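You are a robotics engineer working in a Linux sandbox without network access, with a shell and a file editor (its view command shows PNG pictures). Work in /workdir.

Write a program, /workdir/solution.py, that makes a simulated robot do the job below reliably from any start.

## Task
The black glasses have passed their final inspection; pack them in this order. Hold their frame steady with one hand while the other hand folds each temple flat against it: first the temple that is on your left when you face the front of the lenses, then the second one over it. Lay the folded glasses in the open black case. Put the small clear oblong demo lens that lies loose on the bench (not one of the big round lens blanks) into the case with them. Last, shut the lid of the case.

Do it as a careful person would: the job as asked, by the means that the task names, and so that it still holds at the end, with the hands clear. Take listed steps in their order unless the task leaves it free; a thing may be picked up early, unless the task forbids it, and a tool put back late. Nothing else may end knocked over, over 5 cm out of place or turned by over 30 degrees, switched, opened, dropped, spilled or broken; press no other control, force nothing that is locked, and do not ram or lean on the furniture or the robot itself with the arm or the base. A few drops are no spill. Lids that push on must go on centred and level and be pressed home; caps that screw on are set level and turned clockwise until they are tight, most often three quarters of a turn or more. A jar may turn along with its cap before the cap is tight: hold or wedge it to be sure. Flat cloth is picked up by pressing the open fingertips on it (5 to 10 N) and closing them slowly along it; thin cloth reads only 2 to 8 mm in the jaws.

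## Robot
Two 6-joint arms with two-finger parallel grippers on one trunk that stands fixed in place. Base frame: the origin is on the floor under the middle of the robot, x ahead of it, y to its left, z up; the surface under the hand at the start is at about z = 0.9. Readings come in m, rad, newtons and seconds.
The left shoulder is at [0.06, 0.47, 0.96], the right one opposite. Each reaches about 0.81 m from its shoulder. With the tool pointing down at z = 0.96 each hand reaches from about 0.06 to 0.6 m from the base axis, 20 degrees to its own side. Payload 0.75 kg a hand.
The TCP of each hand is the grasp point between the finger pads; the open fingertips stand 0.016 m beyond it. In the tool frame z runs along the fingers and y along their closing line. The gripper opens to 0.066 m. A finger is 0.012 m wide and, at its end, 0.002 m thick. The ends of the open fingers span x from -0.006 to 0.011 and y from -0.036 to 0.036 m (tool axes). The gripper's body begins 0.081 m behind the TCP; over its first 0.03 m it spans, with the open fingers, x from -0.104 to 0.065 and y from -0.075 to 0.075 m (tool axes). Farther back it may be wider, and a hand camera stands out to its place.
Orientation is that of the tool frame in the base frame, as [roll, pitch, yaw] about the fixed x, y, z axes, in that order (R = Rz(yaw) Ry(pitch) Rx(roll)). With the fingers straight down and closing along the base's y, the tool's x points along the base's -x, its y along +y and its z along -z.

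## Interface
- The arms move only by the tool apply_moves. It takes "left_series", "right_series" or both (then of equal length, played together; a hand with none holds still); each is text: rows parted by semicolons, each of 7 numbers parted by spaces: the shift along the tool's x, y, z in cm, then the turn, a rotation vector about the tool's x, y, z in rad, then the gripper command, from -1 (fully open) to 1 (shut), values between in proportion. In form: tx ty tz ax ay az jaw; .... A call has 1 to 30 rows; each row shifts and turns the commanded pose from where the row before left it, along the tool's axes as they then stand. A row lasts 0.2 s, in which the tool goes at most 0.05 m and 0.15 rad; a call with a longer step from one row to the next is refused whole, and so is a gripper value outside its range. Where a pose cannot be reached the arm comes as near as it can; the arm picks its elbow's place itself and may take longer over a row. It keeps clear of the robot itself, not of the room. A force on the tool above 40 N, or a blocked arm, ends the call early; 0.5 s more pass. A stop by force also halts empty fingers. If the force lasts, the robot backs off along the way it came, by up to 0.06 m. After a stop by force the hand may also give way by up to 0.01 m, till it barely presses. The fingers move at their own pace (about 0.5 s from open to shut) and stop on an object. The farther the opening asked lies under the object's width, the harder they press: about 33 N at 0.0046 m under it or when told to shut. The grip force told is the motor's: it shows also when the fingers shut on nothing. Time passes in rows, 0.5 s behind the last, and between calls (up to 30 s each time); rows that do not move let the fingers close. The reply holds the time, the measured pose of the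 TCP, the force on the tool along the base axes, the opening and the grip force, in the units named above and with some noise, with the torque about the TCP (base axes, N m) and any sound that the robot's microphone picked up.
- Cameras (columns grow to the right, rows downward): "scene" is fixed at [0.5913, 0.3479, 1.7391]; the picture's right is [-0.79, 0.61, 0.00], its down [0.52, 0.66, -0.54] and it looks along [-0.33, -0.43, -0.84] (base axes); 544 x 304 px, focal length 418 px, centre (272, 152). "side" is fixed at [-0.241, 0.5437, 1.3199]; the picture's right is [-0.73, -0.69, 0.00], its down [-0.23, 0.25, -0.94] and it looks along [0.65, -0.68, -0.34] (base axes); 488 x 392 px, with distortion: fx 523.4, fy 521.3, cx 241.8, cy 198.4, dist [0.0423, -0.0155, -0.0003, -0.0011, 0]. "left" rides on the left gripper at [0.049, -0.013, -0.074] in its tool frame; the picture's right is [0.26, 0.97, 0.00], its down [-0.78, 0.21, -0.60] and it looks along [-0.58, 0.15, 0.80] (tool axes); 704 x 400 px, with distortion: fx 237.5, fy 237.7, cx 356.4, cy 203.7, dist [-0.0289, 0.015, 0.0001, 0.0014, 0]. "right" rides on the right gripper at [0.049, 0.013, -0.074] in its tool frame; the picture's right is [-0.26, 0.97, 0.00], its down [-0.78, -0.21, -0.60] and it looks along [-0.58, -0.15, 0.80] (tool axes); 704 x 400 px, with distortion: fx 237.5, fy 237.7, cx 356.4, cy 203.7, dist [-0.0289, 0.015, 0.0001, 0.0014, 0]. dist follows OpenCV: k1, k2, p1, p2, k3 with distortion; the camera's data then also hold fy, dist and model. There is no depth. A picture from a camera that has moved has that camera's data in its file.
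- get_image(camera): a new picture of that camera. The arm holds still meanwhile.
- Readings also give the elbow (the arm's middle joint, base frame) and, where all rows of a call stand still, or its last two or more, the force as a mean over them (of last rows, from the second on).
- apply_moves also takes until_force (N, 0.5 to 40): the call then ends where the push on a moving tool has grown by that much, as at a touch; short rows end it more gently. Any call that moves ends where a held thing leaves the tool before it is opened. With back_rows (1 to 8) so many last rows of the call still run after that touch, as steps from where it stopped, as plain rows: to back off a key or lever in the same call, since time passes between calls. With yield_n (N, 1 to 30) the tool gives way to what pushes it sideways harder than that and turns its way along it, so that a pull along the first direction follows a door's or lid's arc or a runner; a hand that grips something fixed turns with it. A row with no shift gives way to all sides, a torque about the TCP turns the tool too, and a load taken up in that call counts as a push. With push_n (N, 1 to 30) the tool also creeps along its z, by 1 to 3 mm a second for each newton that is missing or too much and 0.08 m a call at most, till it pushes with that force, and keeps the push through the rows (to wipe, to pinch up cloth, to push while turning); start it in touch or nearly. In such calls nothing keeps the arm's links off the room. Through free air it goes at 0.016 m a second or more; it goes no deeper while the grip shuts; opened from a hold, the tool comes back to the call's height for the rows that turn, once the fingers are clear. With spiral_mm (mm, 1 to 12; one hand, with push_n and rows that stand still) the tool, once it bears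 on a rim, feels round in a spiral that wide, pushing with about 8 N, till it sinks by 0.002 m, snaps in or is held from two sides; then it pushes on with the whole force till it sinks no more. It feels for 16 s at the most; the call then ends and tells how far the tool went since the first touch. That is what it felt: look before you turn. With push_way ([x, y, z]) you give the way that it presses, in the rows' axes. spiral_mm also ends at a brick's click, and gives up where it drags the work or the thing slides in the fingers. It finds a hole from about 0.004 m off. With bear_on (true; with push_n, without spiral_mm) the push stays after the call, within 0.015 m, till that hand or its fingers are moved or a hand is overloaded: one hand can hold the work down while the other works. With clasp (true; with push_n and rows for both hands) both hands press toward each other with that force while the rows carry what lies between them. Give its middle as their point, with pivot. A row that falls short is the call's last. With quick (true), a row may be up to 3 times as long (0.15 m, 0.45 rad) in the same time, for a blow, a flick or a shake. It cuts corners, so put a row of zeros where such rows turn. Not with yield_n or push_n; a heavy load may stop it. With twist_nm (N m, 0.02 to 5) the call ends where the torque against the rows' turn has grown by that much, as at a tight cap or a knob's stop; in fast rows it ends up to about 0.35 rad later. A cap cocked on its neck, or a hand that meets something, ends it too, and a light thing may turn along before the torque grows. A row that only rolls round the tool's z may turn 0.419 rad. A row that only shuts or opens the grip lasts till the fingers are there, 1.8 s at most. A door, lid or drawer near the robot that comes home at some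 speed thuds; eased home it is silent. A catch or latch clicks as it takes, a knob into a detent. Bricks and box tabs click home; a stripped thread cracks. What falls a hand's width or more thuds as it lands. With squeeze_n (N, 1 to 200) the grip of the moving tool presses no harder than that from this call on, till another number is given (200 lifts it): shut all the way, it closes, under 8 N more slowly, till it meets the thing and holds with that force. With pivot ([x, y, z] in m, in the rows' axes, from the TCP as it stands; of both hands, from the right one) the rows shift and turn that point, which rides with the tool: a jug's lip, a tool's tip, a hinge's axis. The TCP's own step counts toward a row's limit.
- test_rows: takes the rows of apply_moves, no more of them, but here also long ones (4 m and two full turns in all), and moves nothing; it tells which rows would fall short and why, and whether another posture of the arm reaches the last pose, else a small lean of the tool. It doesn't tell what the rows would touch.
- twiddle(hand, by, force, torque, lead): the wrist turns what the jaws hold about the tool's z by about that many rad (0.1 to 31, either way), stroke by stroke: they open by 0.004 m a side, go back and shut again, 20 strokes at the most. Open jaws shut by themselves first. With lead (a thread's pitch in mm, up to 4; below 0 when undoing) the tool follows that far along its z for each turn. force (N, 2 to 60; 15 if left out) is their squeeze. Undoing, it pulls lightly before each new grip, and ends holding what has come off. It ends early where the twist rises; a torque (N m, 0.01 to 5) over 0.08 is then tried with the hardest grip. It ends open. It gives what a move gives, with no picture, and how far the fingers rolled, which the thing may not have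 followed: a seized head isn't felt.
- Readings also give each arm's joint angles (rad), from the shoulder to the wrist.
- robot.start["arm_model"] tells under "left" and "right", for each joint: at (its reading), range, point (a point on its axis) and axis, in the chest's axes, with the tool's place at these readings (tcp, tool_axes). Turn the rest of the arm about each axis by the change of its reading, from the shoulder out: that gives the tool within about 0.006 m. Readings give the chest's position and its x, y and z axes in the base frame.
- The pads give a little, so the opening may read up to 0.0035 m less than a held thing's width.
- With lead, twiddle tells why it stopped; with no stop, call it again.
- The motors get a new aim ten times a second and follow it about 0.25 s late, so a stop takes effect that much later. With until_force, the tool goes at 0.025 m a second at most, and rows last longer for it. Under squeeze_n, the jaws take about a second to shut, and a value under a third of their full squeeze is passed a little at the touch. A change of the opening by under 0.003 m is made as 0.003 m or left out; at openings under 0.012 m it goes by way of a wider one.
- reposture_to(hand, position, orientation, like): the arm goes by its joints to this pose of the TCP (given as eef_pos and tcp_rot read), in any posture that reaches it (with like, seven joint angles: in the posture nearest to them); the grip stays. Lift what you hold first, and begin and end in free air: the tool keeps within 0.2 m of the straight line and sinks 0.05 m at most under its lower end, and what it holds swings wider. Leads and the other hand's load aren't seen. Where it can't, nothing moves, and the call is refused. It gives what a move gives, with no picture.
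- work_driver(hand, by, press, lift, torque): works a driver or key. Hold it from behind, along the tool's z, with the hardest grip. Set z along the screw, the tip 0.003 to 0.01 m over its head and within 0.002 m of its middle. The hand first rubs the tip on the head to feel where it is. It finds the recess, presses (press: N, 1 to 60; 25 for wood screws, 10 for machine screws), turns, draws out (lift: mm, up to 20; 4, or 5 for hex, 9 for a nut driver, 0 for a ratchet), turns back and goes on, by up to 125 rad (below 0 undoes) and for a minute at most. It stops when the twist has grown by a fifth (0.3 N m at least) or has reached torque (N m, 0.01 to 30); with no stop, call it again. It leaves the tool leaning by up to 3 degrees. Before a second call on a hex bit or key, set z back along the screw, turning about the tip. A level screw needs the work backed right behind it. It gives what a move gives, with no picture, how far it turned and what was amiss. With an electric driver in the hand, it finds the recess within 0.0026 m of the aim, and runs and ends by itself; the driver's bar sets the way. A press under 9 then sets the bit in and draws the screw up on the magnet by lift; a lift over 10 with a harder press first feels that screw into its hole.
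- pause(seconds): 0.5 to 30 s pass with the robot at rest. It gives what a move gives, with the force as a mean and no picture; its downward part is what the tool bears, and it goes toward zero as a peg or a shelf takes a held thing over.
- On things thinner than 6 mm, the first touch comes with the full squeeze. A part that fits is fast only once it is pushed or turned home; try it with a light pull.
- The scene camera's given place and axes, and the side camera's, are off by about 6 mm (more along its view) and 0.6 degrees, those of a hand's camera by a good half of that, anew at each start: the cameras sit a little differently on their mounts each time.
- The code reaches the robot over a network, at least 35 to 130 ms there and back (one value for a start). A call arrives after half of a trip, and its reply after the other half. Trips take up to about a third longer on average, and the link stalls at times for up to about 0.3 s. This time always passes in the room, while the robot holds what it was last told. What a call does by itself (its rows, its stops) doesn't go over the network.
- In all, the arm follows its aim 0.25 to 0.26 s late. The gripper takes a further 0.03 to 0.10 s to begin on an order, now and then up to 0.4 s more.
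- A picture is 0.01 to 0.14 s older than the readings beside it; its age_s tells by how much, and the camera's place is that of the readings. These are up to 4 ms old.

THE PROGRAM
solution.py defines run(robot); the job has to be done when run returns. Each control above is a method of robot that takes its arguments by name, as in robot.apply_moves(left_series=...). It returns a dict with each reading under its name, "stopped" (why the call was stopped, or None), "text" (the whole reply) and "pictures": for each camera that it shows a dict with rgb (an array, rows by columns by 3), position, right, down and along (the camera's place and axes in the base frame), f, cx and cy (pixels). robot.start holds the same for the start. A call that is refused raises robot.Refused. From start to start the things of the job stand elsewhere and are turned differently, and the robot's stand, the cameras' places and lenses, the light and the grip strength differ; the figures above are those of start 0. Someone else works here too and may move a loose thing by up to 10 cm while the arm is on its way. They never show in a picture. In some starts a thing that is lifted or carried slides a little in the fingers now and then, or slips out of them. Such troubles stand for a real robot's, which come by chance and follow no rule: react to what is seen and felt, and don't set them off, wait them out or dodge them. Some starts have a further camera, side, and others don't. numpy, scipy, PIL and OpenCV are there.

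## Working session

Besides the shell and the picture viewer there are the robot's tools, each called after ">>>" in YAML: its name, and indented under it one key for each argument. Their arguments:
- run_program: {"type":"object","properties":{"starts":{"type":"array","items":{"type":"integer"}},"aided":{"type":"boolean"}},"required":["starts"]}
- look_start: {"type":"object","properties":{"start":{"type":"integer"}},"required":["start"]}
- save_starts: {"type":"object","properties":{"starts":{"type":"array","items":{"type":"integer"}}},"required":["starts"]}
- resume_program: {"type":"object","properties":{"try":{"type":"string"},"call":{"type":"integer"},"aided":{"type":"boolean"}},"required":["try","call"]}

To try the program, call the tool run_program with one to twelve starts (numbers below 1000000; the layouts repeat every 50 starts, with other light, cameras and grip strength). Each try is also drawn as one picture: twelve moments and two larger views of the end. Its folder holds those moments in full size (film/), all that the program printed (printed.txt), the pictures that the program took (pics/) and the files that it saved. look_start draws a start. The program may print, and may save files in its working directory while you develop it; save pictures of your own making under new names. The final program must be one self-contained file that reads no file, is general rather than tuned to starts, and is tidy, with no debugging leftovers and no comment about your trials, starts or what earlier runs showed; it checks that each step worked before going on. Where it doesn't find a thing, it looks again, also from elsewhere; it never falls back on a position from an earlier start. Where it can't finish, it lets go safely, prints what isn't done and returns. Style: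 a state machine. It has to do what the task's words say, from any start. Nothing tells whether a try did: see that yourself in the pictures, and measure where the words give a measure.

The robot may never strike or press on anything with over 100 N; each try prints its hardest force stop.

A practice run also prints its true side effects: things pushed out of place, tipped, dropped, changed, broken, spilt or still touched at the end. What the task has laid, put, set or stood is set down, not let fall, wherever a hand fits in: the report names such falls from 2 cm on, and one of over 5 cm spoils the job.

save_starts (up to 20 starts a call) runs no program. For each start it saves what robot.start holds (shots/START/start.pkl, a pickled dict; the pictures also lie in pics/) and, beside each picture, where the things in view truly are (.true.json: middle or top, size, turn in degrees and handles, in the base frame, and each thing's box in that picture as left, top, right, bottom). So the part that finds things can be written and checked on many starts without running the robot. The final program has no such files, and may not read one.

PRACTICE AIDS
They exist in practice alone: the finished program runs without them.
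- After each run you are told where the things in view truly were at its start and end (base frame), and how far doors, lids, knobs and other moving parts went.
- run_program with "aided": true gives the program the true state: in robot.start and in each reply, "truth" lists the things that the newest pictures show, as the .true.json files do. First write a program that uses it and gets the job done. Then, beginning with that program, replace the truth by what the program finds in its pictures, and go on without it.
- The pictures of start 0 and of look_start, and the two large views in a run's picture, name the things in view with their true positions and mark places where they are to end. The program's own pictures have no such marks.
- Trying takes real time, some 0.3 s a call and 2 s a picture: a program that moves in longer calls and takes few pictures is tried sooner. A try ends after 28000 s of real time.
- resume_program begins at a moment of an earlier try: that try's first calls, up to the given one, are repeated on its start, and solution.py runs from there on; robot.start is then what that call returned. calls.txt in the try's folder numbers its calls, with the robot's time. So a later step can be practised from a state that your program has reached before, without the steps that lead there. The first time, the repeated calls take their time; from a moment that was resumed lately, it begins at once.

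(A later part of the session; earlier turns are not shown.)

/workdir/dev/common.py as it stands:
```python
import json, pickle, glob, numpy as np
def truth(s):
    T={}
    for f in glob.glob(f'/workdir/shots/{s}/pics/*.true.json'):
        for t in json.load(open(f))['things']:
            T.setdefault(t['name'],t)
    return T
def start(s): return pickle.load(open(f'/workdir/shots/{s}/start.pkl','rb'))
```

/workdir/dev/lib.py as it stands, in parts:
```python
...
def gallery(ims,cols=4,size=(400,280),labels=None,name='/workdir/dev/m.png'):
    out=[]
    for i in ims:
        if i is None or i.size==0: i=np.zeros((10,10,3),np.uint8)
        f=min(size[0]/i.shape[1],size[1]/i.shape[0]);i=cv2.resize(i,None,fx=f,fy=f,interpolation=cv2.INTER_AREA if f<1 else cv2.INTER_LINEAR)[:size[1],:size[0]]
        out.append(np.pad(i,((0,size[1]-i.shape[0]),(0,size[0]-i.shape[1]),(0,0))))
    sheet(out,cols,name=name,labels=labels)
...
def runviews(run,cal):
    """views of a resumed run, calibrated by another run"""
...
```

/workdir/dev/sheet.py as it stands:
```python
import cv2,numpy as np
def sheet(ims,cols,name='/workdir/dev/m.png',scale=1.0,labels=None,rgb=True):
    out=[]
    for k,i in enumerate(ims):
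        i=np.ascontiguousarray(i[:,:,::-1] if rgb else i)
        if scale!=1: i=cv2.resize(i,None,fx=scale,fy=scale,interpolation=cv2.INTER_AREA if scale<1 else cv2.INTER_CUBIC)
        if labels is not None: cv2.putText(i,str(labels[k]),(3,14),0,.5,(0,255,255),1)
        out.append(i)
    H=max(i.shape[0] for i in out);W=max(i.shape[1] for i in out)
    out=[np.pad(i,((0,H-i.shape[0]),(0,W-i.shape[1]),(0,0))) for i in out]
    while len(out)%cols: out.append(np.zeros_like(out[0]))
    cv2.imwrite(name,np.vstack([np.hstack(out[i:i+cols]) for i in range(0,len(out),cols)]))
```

```bash
cd /workdir/dev; cat probe4.py; cat t_plan.py t_dbg.py; ls ../runs | head -40; ls ../runs/* | head -60
```

```text
SURVEY = [(0.26, 0.09, 1.10, 40, -20, -20, WIDEST), (0.27, 0.07, 1.08, 70, 0, -40, 0.0),
          (0.25, 0.30, 1.07, 40, -10, -40, WIDEST), (0.36, 0.25, 1.14, 50, -20, -40, WIDEST),
          (0.25, 0.30, 1.07, 0, -20, -10, 0.0), (0.32, 0.20, 1.05, -30, 10, 10, WIDEST),
          (0.37, 0.12, 1.10, -50, -10, -10, WIDEST), (0.28, 0.25, 1.09, -110, -10, 30, 0.0)]
MIRROR=np.diag([1.,-1,1,1])
def main(robot):
    b=Body(robot);views=[]
    for x,y,z,yaw,pitch,roll,w in SURVEY:
        P=frame(rx(rad(roll))@ry(rad(pitch))@rz(rad(yaw))@DOWN,[x,y,z]);paths={}
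        for arm,p in ((b.left,P),(b.right,MIRROR@P@MIRROR)):
            arm.opening=w;paths[arm]=arm.swing(arm.joints,arm.solve(p),.04,.13)
        b.follow(paths,rest=2)
        print([((a.pose-a.forward(paths[a][-1]))[:3,3]*1e3).round(1) for a in b.arms])
        views+=[b.look(a) for a in b.arms]
    print(calibrate(b.arms,views))
    for a in b.arms: print(np.degrees(a.zero),(a.mount-a.told_mount)[:3,3]*1e3)
    if abs(robot.start['left_eef_pos'][0]-.2785)>1e-3: return
    a=b.left
    for p in ([.35,.1,1.05],[.35,.1,1.02],[.352,.101,1.02],[.352,.101,1.023],[.36,.0,1.02],[.36,0,1.0]):
        n=robot.n;P=frame(DOWN,p);b.glide(a,[P]);e=(a.pose-P)[:3,3]*1e3;b.settle(a,a.solve(P),.0007);print('glide',e,'settled',(a.pose-P)[:3,3]*1e3,robot.n-n)
    def rows(arm,P):
        aim=arm.aim;out=';'.join(arm.row(arm.solve(p)) for p in P);arm.aim=aim;return out
    t=robot.test_rows(left_series=rows(a,[frame(DOWN,[.36,0,1.0])])+';0 -0.3 0 0 0 0 1'*25);print(t['text'][:300])
    for ly,lt in [(0,30),(0,0),(-90,30),(-150,30)]:
      for arm,P in ((b.right,frame(rx(rad(45))@DOWN,[.33,-.16,1.0])),(b.left,frame(rx(-rad(lt))@rz(rad(ly))@DOWN,[.33,.02,1.03]))):
        arm.opening=0;b.follow({arm:arm.swing(arm.joints,arm.solve(P))})
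      for rt,yw in [(45,90),(45,0),(45,-90),(35,0),(55,-90)]:
        A=frame(rx(rad(rt))@rz(rad(yw))@DOWN,[.33,-.10,1.005]);P=[shifted(A,[0,.005*i,0]) for i in range(29)]
        t=robot.test_rows(right_series=rows(b.right,P))
        G=[gap(b.right.balls(b.right.solve(p),0),b.left.balls(b.left.read,0)) for p in P]
        print(ly,lt,rt,yw,t['text'][:200],(np.array(G[::2])*1e3).round().astype(int))
def run(robot): harness(main,robot)
from lib import *
import time
def rooms(run):
    Lg,b,V=load(run);return b,V
def synth(s,base):
    """room of a start made by shifting a real map"""
    r=copy.copy(base);d=SHIFT[s];r.height=ndimage.shift(base.height,(round(d[0]/.01),round(d[1]/.01)),order=0,mode='nearest');r.edge=base.edge+d[0];return r
def things(s):
    T=truth(s);C=objT(T['glasses case']);C[2,3]=.915
    return {Glasses:Glasses(objT(T['glasses']),[0,0]),Case:Case(C,[rad(138)]),Lens:Lens(objT(T['demo lens']))}
def shift(s):
    T,T0=truth(s),truth(0)
    for n in('lens spray','precision screwdriver','rinse bottle','spray button'):
        if n in T: return np.subtract(T[n]['centre'],T0[n]['centre'])[:2]
    E=[t for f in glob.glob(f'/workdir/shots/{s}/pics/*.true.json') for t in __import__('json').load(open(f))['things'] if t['name']=='lens envelope']
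    if E:
        x=E[0]['centre'][0]-.547;y=min(t['centre'][1] for t in E)+.12;return np.array([round(x/.05)*.05,round(y/.05)*.05])
    return np.array([.1,0])
SHIFT={s:shift(s) for s in range(40)}
def lean(g): return round(deg(np.arccos(-g.pose[2,2])))
if __name__=='__main__':
  if not os.path.exists('room0.pkl'):
    b,V=rooms('014_start0');r=Room(V[:16]);r.leave_out(things(0).values());r.shade=None;pickle.dump(r.__dict__,open('room0.pkl','wb'))
  base=Room.__new__(Room);base.__dict__.update(pickle.load(open('room0.pkl','rb')));base.height[(base.height<.13)&(base.plan[...,0]<.48)]=0
  for s in map(int,sys.argv[1:]) if sys.argv[1:] else range(40):
    b=Body(Fake(start(s)));r=synth(s,base);P=Planner(b,r);P.things=things(s);r.leave_out(P.things.values());out=[]
    for a in b.arms: a.read=P.home(a)
    for kind in(Glasses,Lens):
        t=time.time();G=P.packing_grips(kind);t1=time.time()-t;g,sl=P.direct_grip(P.things[kind],G);o='%d grips %.1fs'%(len(G),t1)
        try:
            if sl<.004:
                t=time.time();arm,grip,spot=P.relay(P.things[kind],G);s0=P.grip_slack(arm,P.things[kind],grip,0);g,sl=P.direct_grip(spot,G)
                o+=' relay %s%d %.0f (%.2f %.2f %.0f) %.1fs'%(arm.side[0],lean(grip),s0*1e3,*spot.pose[:2,3],deg(heading(spot.pose)),time.time()-t)
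            load_=P.things[kind].placed(inverse(g[0].pose));o+=' lean %d sl %.0f'%(lean(g[0]),sl*1e3)
            if kind is Glasses:
                S,_=P.station(load_);o+=' st %.2f %.2f %.2f %.0f'%(*S[:3,3],deg(heading(S)))
                P.things[kind]=Glasses(P.things[Case].pose@P.stowage(load_)[0][0],FOLDED)
        except Setback as e: o+=' !!'+str(e)[:20];P.things[Glasses]=Glasses(P.things[Case].pose@frame(origin=[0,-.011,.006]),FOLDED)
        out.append(o)
    try:
        g,a=P.lid_grip();o='lid %.0f'%deg(a);P.things[Case]=P.things[Case].bent([a+.07]);ax=P.lid_axes();o+=' push %.0f'%deg(np.arccos(-ax[2,2]))
    except Setback as e: o='!!'+str(e)
    print(s,SHIFT[s].round(2),' | '.join(out+[o]))
from t_plan import *
def terms(self,joints):
    balls = self.arm.balls(joints, self.width)
    load = np.column_stack([carry(self.arm.forward(joints), self.load), np.full(len(self.load), 0.003)])
    ends, rest = np.vstack([load, balls[:FINGERS]]), balls[FINGERS:]
    wary = rest if self.at_work else np.vstack([ends, rest])
    return dict(zip('reach bench room roomE other otherE all aside'.split(),np.round(1e3*np.array([0.15 * leeway(joints),(wary[:, 2] - wary[:, 3]).min() - BENCH,self.room.clearance(wary).min() - 0.012,self.room.clearance(ends).min() + 0.02,gap(wary, self.other) - 0.015,gap(ends, self.other[FINGERS:]) - 0.01,(self.all.query(rest[:, :3])[0] - rest[:, 3]).min() - 0.004,(self.aside.query(ends[:, :3])[0] - ends[:, 3]).min()])).astype(int).tolist()))
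def setup(s):
    base=Room.__new__(Room);base.__dict__.update(pickle.load(open('room0.pkl','rb')));base.height[(base.height<.13)&(base.plan[...,0]<.48)]=0
    b=Body(Fake(start(s)));r=synth(s,base);P=Planner(b,r);P.things=things(s);r.leave_out(P.things.values())
    for a in b.arms: a.read=P.home(a)
    return b,P
if __name__=='__main__':
  b,P=setup(0);L,R=b.arms;print(P.room.edge)
  g=next(frame_grips());load=P.things[Glasses].placed(inverse(g.pose));print(P.stowage(load)[1])
  S=frame(rz(rad(155))@rx(rad(40)),[.32,.03,.95]);q=L.solve(S@g.pose);print(terms(P.space(L,.007,load=load),q))
  L.width=.007;G=load.placed(S);sp=P.space(R,0,[G],other=q)
  for t in(0,1):
    for a in(-15,45,95): print(t,a,terms(sp,R.solve(S@temple_push(t,rad(a),rad([22,82])))))
003_start0
004_start0
004_start3
004_start8
005_start8
006_start8
007_start0
008_start0
009_start0
010_start0
011_start0
012_start0
013_start0
014_start0
014_start26
014_start7
../runs/003_start0:
calls.txt
film
film.png
log.pkl
pics
printed.txt
solution.py

../runs/004_start0:
ba.pkl
calls.txt
film
film.png
log.pkl
pics
printed.txt
solution.py

../runs/004_start3:
ba.pkl
calls.txt
film
film.png
log.pkl
pics
printed.txt
solution.py

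../runs/004_start8:
ba.pkl
calls.txt
film
film.png
log.pkl
pics
printed.txt
solution.py

../runs/005_start8:
calls.txt
film
film.png
log.pkl
pics
printed.txt
solution.py

../runs/006_start8:
calls.txt
film
film.png
log.pkl
pics
printed.txt
solution.py

../runs/007_start0:
calls.txt
film
```

```bash
cd /workdir; for r in 007 008 009 010 011; do echo "=== $r"; awk '/^def rows_test/{f=1} /^def main/{f=1} f' runs/${r}_start0/solution.py | sed -n '/^def main/,$p' | cut -c1-260; done; cat runs/011_start0/printed.txt | head -60
```

```text
=== 007
def main(robot):
    b=Body(robot);L,R=b.arms;survey(b);save_state(b,robot)
    G=objT(robot.truth['glasses']);S=frame(rz(rad(180))@rx(rad(35)),[.34,0,.95])
    best=max((min(leeway(L.solve(G@pinch(s,f))),leeway(L.solve(S@pinch(s,f)))),s,f) for s in(-1,1) for f in(-1,1));print(best)
    H=pinch(*best[1:]);P=G@H
    L.opening=.04
    go(b,L,shifted(P,[0,0,.09]));b.look(L);b.glide(L,[shifted(P,[0,0,.04])],within=.002);b.look(L)
    b.glide(L,[P],step=.01,within=.002);b.look(L);report(robot,'at pinch')
    b.jaws(L,0);b.look(L);report(robot,'pinched');save_state(b,robot,H=H)
    b.glide(L,[shifted(P,[0,0,.04])],step=.01);b.look(L);report(robot,'lifted')
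    b.glide(L,[S@H],within=.002);b.look(L);report(robot,'station');S=L.pose@inverse(H);save_state(b,robot,H=H)
    for s in(-1,1):
        f=lambda ang:S@pusher(s,rad(ang),rad(85),rad(25),rad(90))
        back=lambda p,d:shifted(p,-d*p[:3,2])
        R.opening=0
        go(b,R,back(f(-15),.09));b.look(R)
        print(rows_test(robot,R,[f(a) for a in range(-15,95,5)])[:400])
        b.glide(R,[f(-15)],within=.002);b.look(R);report(robot,'pre %d'%s)
        for a0,a1 in((-15,30),(30,60),(60,75),(75,85),(85,92)):
            b.glide(R,[f(a) for a in np.linspace(a0,a1,int((a1-a0)/6)+2)[1:]],free=False);b.look(R);report(robot,'swept %d %d'%(s,a1))
        b.look(L)
        b.glide(R,[back(f(89),.06)]);b.look(R);report(robot,'after %d'%s,'scene')
        b.glide(R,[back(f(89),.16)]);b.look(R)
    save_state(b,robot,H=H)
def run(robot): harness(main,robot)
=== 008
def main(robot):
    b,k=load_state(robot,'007_start0',42);L,R=b.arms;H=k['H']
    S=frame(rz(rad(155))@rx(rad(40)),[.32,0.03,.95])
    b.glide(L,[shifted(L.pose,[0,0,.04])],step=.01)
    b.glide(L,[S@H],within=.002);b.look(L);report(robot,'station');S=L.pose@inverse(H);save_state(b,robot,H=H)
    for s in(-1,1):
        f=lambda ang:S@pusher(s,rad(ang),rad(82),rad(20 if s<0 else 25),rad(90))
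        back=lambda p,d:shifted(p,-d*p[:3,2])
        R.opening=0
        go(b,R,back(f(-15),.07));b.look(R)
        print(rows_test(robot,R,[f(a) for a in range(-15,95,5)])[:400])
        b.glide(R,[f(-15)],within=.002);b.look(R);report(robot,'pre %d'%s)
        for a0,a1 in((-15,30),(30,60),(60,75),(75,85),(85,92)):
            b.glide(R,[f(a) for a in np.linspace(a0,a1,int((a1-a0)/6)+2)[1:]],free=False);b.look(R);report(robot,'swept %d %d'%(s,a1))
        b.look(L)
        b.glide(R,[back(f(89),.06)]);b.look(R);report(robot,'after %d'%s,'scene')
        b.glide(R,[back(f(89),.16)]);b.look(R)
    save_state(b,robot,H=H)
def run(robot): harness(main,robot)
=== 009
def main(robot):
    b,k=load_state(robot,'008_start0',104);L,R=b.arms;H=k['H'];S=L.pose@inverse(H)
    f=lambda ang:S@pusher(1,rad(ang),rad(82),rad(25),rad(90));back=lambda p,d:shifted(p,-d*p[:3,2])
    b.glide(R,[back(f(80),.03),f(80)]);report(robot,'80')
    for a in(92,100,108):
        b.glide(R,[f(a)],free=False);b.look(L);report(robot,str(a))
    b.glide(R,[shifted(R.pose,.05*S[:3,1])]);b.look(L);report(robot,'after')
    go(b,R,frame(DOWN,[.3,-.25,1.08]))
    C=objT(robot.truth['glasses case'])
    opts=[C@frame(rz(a),[0,-.011*np.cos(a),.903+.018+.003-.915])@H for a in(0,np.pi)]
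    P=max(opts,key=lambda p:leeway(L.solve(p)));print([leeway(L.solve(p)) for p in opts])
    b.glide(L,[shifted(L.pose,[0,0,.09])]);go(b,L,shifted(P,[0,0,.09]));b.look(L)
    b.glide(L,[shifted(P,[0,0,.045])],within=.002);b.look(L);report(robot,'over case')
    b.glide(L,[shifted(P,[0,0,.01])],step=.01,within=.002);b.look(L);report(robot,'in case')
    b.glide(L,[P],step=.005,free=False);b.look(L);report(robot,'down');print(L.pose[:3,3]-P[:3,3])
    b.jaws(L,.018);b.look(L);report(robot,'released')
    b.glide(L,[shifted(P,[0,0,.06])],step=.015);b.jaws(L,WIDEST);b.look(L);report(robot,'up')
    Gc=P@inverse(H);save_state(b,robot,Gc=Gc)
    b.glide(L,[shifted(P,[0,0.05,.14])]);b.look(L)
    def edge(T,k,tilt=0):
        ax=T[:3,:3]@rz(k*np.pi/2)@ry(tilt)@DOWN
        return frame(ax,np.array([T[0,3],T[1,3],.9003])-ax@[TIP_MIDDLE,0,TIP])
    T=objT(robot.truth['demo lens']);k=max((0,2),key=lambda k:edge(T,k)[0,0]);P=edge(T,k)
    R.opening=.05;go(b,R,shifted(P,[0,0,.08]));b.look(R);b.glide(R,[shifted(P,[0,0,.02])],within=.002);b.look(R)
    b.glide(R,[shifted(P,[0,0,-.004])],step=.006,free=False);b.look(R);report(robot,'at lens');print(R.pose[:3,3]-P[:3,3])
    b.jaws(R,0,squeeze=12);b.jaws(R,0);b.look(R);report(robot,'lens gripped')
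    b.glide(R,[shifted(P,[0,0,.025])],step=.01);b.look(R);report(robot,'lens lifted')
    Q=frame(P[:3,:3],[.33,-.01,P[2,3]]);b.glide(R,[shifted(Q,[0,0,.025])]);b.glide(R,[shifted(Q,[0,0,-.003])],step=.006,free=False);report(robot,'lens down')
    b.jaws(R,.05);report(robot,'lens released');b.glide(R,[shifted(Q,[0,0,.08])]);b.look(R);go(b,R,frame(DOWN,[.3,-.25,1.08]));report(robot,'relay')
    save_state(b,robot,Gc=Gc)
    T=objT(robot.truth['demo lens']);k=max((1,3),key=lambda k:leeway(L.solve(edge(T,k))));P=edge(T,k)
    L.opening=WIDEST;go(b,L,shifted(P,[0,0,.08]));b.look(L);b.glide(L,[shifted(P,[0,0,.02])],within=.002);b.look(L)
    b.glide(L,[shifted(P,[0,0,-.004])],step=.006,free=False);b.look(L);report(robot,'at lens');print(L.pose[:3,3]-P[:3,3])
    b.jaws(L,0,squeeze=12);b.jaws(L,0);b.look(L);report(robot,'lens gripped')
    b.glide(L,[shifted(P,[0,0,.1])],step=.015);b.look(L);report(robot,'lens lifted')
    T=Gc@frame(np.eye(3),[0,.02,0]);k=max((1,3),key=lambda k:leeway(L.solve(edge(T,k))));Q=shifted(edge(T,k),[0,0,.016])
    go(b,L,shifted(Q,[0,0,.085]));b.look(L);b.glide(L,[shifted(Q,[0,0,.035])],within=.002);b.look(L);save_state(b,robot,Gc=Gc)
    b.glide(L,[Q],step=.008,free=False);b.look(L);report(robot,'lens in')
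    b.jaws(L,WIDEST);b.look(L);report(robot,'lens released');b.glide(L,[shifted(Q,[0,0,.1])]);b.look(L);report(robot,'up')
    save_state(b,robot,Gc=Gc)
def run(robot): harness(main,robot)
=== 010
def main(robot):
    b,k=load_state(robot,'009_start0',141);L,R=b.arms;Gc=k['Gc']
    b.glide(L,[shifted(L.pose,[-.03,0.05,.08])]);b.look(L)
    def edge(T,k,tilt=0):
        ax=T[:3,:3]@rz(k*np.pi/2)@ry(tilt)@DOWN
        return frame(ax,np.array([T[0,3],T[1,3],.9003])-ax@[TIP_MIDDLE,0,TIP])
    T=objT(robot.truth['demo lens']);k=2;P=edge(T,k)
    R.opening=.05;go(b,R,shifted(P,[0,0,.08]));b.look(R);b.glide(R,[shifted(P,[0,0,.02])],within=.002);b.look(R)
    b.glide(R,[shifted(P,[0,0,-.004])],step=.006,free=False);b.look(R);report(robot,'at lens');print(R.pose[:3,3]-P[:3,3])
    b.jaws(R,0,squeeze=12);b.jaws(R,0);b.look(R);report(robot,'lens gripped')
    b.glide(R,[shifted(P,[0,0,.025])],step=.01);b.look(R);report(robot,'lens lifted')
    Q=frame(P[:3,:3],[.33,-.01,P[2,3]]);b.glide(R,[shifted(Q,[0,0,.025])]);b.glide(R,[shifted(Q,[0,0,-.003])],step=.006,free=False);report(robot,'lens down')
    b.jaws(R,.05);report(robot,'lens released');b.glide(R,[shifted(Q,[0,0,.08])]);b.look(R);go(b,R,frame(DOWN,[.3,-.25,1.08]));report(robot,'relay')
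    save_state(b,robot,Gc=Gc)
    T=objT(robot.truth['demo lens']);k=max((1,3),key=lambda k:leeway(L.solve(edge(T,k))));P=edge(T,k)
    L.opening=WIDEST;go(b,L,shifted(P,[0,0,.08]));b.look(L);b.glide(L,[shifted(P,[0,0,.02])],within=.002);b.look(L)
    b.glide(L,[shifted(P,[0,0,-.004])],step=.006,free=False);b.look(L);report(robot,'at lens');print(L.pose[:3,3]-P[:3,3])
    b.jaws(L,0,squeeze=12);b.jaws(L,0);b.look(L);report(robot,'lens gripped')
    b.glide(L,[shifted(P,[0,0,.1])],step=.015);b.look(L);report(robot,'lens lifted')
    T=Gc@frame(np.eye(3),[0,.02,0]);k=max((1,3),key=lambda k:leeway(L.solve(edge(T,k))));Q=shifted(edge(T,k),[0,0,.016])
    go(b,L,shifted(Q,[0,0,.085]));b.look(L);b.glide(L,[shifted(Q,[0,0,.035])],within=.002);b.look(L);save_state(b,robot,Gc=Gc)
    b.glide(L,[Q],step=.008,free=False);b.look(L);report(robot,'lens in')
    b.jaws(L,WIDEST);b.look(L);report(robot,'lens released');b.glide(L,[shifted(Q,[0,0,.1])]);b.look(L);report(robot,'up')
    save_state(b,robot,Gc=Gc)
def run(robot): harness(main,robot)
=== 011
def main(robot):
    b,k=load_state(robot,'010_start0',166);L,R=b.arms;Gc=k['Gc']
    def edge(T,k,tilt=0):
        ax=T[:3,:3]@rz(k*np.pi/2)@ry(tilt)@DOWN
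        return frame(ax,np.array([T[0,3],T[1,3],.9003])-ax@[TIP_MIDDLE,0,TIP])
    T=objT(robot.truth['demo lens']);k=max((1,3),key=lambda k:leeway(L.solve(edge(T,k))));P=edge(T,k)
    L.opening=WIDEST;go(b,L,shifted(P,[-.02,.03,.06]));b.look(L);b.glide(L,[shifted(P,[0,0,.02])],within=.002);b.look(L)
    b.glide(L,[shifted(P,[0,0,-.004])],step=.006,free=False);b.look(L);report(robot,'at lens');print(L.pose[:3,3]-P[:3,3])
    b.jaws(L,0,squeeze=12);b.jaws(L,0);b.look(L);report(robot,'lens gripped')
    b.glide(L,[shifted(P,[0,0,.02]),shifted(P,[-.03,.05,.1])],step=.015);b.look(L);report(robot,'lens lifted')
    T=Gc@frame(np.eye(3),[0,.02,0]);k=max((1,3),key=lambda k:leeway(L.solve(edge(T,k))));Q=shifted(edge(T,k),[0,0,.016])
    go(b,L,shifted(Q,[0,0,.085]));b.look(L);b.glide(L,[shifted(Q,[0,0,.035])],within=.002);b.look(L);save_state(b,robot,Gc=Gc)
    b.glide(L,[Q],step=.008,free=False);b.look(L);report(robot,'lens in')
    b.jaws(L,WIDEST);b.look(L);report(robot,'lens released');b.glide(L,[shifted(Q,[0,0,.1])]);b.look(L);report(robot,'up')
    save_state(b,robot,Gc=Gc)

    C=objT(robot.truth['glasses case'])
    def lid(a,lean,yaw,pt=(.062,.022)):
        p=np.array([0,.038,.015])+rx(-rad(a))@np.array([0,-pt[0],pt[1]])
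        ax=rx(-rad(lean))@rz(rad(yaw))@DOWN
        return C@frame(ax,p-ax@[TIP_MIDDLE,0,TIP])
    for yaw in(0,90,180,270): print(yaw,[round(leeway(L.solve(lid(a,30,yaw))),2) for a in(150,90,0)])
    yaw=90 if min(leeway(L.solve(lid(a,30,90))) for a in(150,90,0))>0 else 270
    L.opening=0;P=lid(152,30,yaw);go(b,L,shifted(P,C[:3,1]*.03+[0,0,.09]));b.look(L);b.glide(L,[shifted(P,C[:3,1]*.02),P],within=.002);b.look(L);report(robot,'behind lid')
    for a in range(140,-11,-15):
        b.glide(L,[lid(a+7,30,yaw),lid(a,30,yaw)],free=False);b.look(L);report(robot,'lid %d'%a)
    b.glide(L,[shifted(L.pose,[0,0,.08])]);b.look(L);report(robot,'end','scene')
def run(robot): harness(main,robot)
at lens call 173 G [0.416, 0.164, 0.921] -137.0 0 temples 89.0 85.2 lid 138.0 case [0.422, 0.156, 0.915] 0 lens [0.329, -0.01, 0.902] 0 w 0.0657 0.0502 0.2
[-0.0009  0.002   0.0018]
lens gripped call 177 G [0.416, 0.164, 0.921] -137.0 0 temples 89.0 85.2 lid 138.0 case [0.422, 0.156, 0.915] 0 lens [0.332, -0.01, 0.902] 0 w 0.0512 0.0502 10.4
lens lifted call 180 G [0.416, 0.164, 0.921] -137.0 0 temples 89.0 85.2 lid 138.0 case [0.422, 0.156, 0.915] 0 lens [0.297, 0.039, 1.001] 1 w 0.0512 0.0502 10.0
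lens in call 188 G [0.416, 0.163, 0.921] -137.0 0 temples 89.0 85.2 lid 138.0 case [0.422, 0.156, 0.915] 0 lens [0.428, 0.146, 0.914] 5 w 0.0512 0.0502 9.9
lens released call 191 G [0.416, 0.163, 0.921] -137.0 0 temples 89.0 85.2 lid 138.0 case [0.422, 0.156, 0.915] 0 lens [0.43, 0.143, 0.911] 22 w 0.0659 0.0502 0.2
up call 194 G [0.416, 0.164, 0.921] -137.0 0 temples 89.0 85.2 lid 138.0 case [0.422, 0.156, 0.915] 0 lens [0.43, 0.143, 0.911] 22 w 0.0659 0.0502 0.0
0 [np.float64(0.25), np.float64(0.43), np.float64(0.36)]
90 [np.float64(-0.05), np.float64(-0.09), np.float64(-0.11)]
180 [np.float64(0.25), np.float64(0.43), np.float64(0.36)]
270 [np.float64(0.25), np.float64(0.44), np.float64(0.37)]
behind lid call 199 G [0.42, 0.16, 0.921] -137.0 0 temples 89.0 85.2 lid 137.6 case [0.427, 0.152, 0.915] 0 lens [0.435, 0.139, 0.911] 21 w 0.0013 0.0502 0.0
lid 140 call 202 G [0.42, 0.16, 0.921] -137.0 0 temples 89.0 85.2 lid 134.9 case [0.427, 0.152, 0.915] 0 lens [0.435, 0.139, 0.911] 21 w 0.0 0.0502 25.6
lid 125 call 205 G [0.42, 0.16, 0.921] -137.0 0 temples 89.0 85.2 lid 123.5 case [0.427, 0.152, 0.915] 0 lens [0.435, 0.139, 0.911] 21 w 0.0 0.0502 25.3
lid 110 call 208 G [0.42, 0.16, 0.921] -137.0 0 temples 89.0 85.2 lid 111.4 case [0.428, 0.152, 0.915] 0 lens [0.436, 0.139, 0.911] 21 w 0.0 0.0502 26.0
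lid 95 call 211 G [0.42, 0.16, 0.921] -137.0 0 temples 89.0 85.2 lid 106.3 case [0.435, 0.144, 0.915] 0 lens [0.444, 0.131, 0.911] 21 w 0.0 0.0502 25.6
lid 80 call 214 G [0.42, 0.16, 0.921] -137.0 0 temples 89.0 85.2 lid 94.6 case [0.438, 0.141, 0.915] 0 lens [0.446, 0.129, 0.911] 21 w 0.0 0.0502 25.9
lid 65 call 217 G [0.42, 0.16, 0.921] -137.0 0 temples 89.0 85.2 lid 79.4 case [0.438, 0.141, 0.915] 0 lens [0.446, 0.129, 0.911] 21 w 0.0 0.0502 26.1
lid 50 call 220 G [0.42, 0.16, 0.921] -137.0 0 temples 89.0 85.2 lid 62.7 case [0.438, 0.141, 0.915] 0 lens [0.446, 0.129, 0.911] 21 w 0.0 0.0502 25.6
lid 35 call 223 G [0.42, 0.16, 0.921] -137.0 0 temples 89.0 85.2 lid 47.0 case [0.438, 0.141, 0.915] 0 lens [0.446, 0.129, 0.911] 21 w 0.0 0.0502 25.9
lid 20 call 226 G [0.42, 0.16, 0.921] -137.0 0 temples 89.0 85.2 lid 0.2 case [0.438, 0.141, 0.915] 0 lens [0.446, 0.129, 0.911] 21 w 0.0 0.0502 25.4
lid 5 call 229 G [0.42, 0.16, 0.921] -137.0 0 temples 89.0 85.2 lid 0.2 case [0.438, 0.141, 0.915] 0 lens [0.446, 0.129, 0.911] 21 w 0.0 0.0502 25.8
lid -10 call 232 G [0.42, 0.16, 0.921] -137.0 0 temples 89.0 85.2 lid -0.0 case [0.441, 0.138, 0.915] 0 lens [0.45, 0.126, 0.911] 21 w 0.0 0.0502 25.9
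end call 235 G [0.42, 0.16, 0.921] -137.0 0 temples 89.0 85.2 lid -0.0 case [0.44, 0.139, 0.915] 0 lens [0.449, 0.126, 0.911] 21 w 0.0 0.0502 25.7
real 59 s, cpu 1 s
```

View /workdir/start0/pics/000_scene.png

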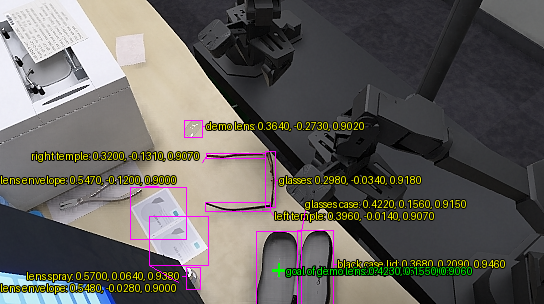

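```bash
cd /workdir/dev; cat t_fold.py | head -30; cat > t_in.py <<'E'
from lib import *
Lg,b,V=runviews('011_start0','007_start0')
ims=[];lab=[]
for v in V[3:9]:
    ims.append(v.rgb);lab.append(str(v.n))
gallery(ims,cols=2,size=(704,400),labels=lab)
E
python3 t_in.py
```

```text
from station import *
H=pinch(-1,-1);ims=[]
rng=np.random.default_rng(0)
for run in('008_start0','009_start0'):
  Lg,b,V=runviews(run,'007_start0')
  for v in V[:30 if run[2]=='8' else 8]:
    T=[l[4] for l in Lg['log'] if l[0]<=v.n+1][-1];a=[T['left temple']['now'],T['right temple']['now']]
    hold=v.tool if v.arm.side=='left' else v.other[0].forward(v.other[1]+v.other[0].zero)
    w=v.from_frame(hold);res=[]
    for d in(-5,0,4):
        g=Glasses(inverse(H),rad(np.array(a)+d)).fit([w],[.004,.003,.004,.03,.05,.03,.1,.1],reach=20);res.append(deg(g.angles)-a)
    print(v.n,v.arm.side[0],a,np.round(res,1).tolist(),show(g,inverse(H)).split('ang')[0],'%.2f %d'%(g.support,g.probes));ims.append(overlay(g,w))
gallery([ims[i] for i in(0,1,2,7,8,9,10,11,12,16,17,18,19,20,21,24)])
```

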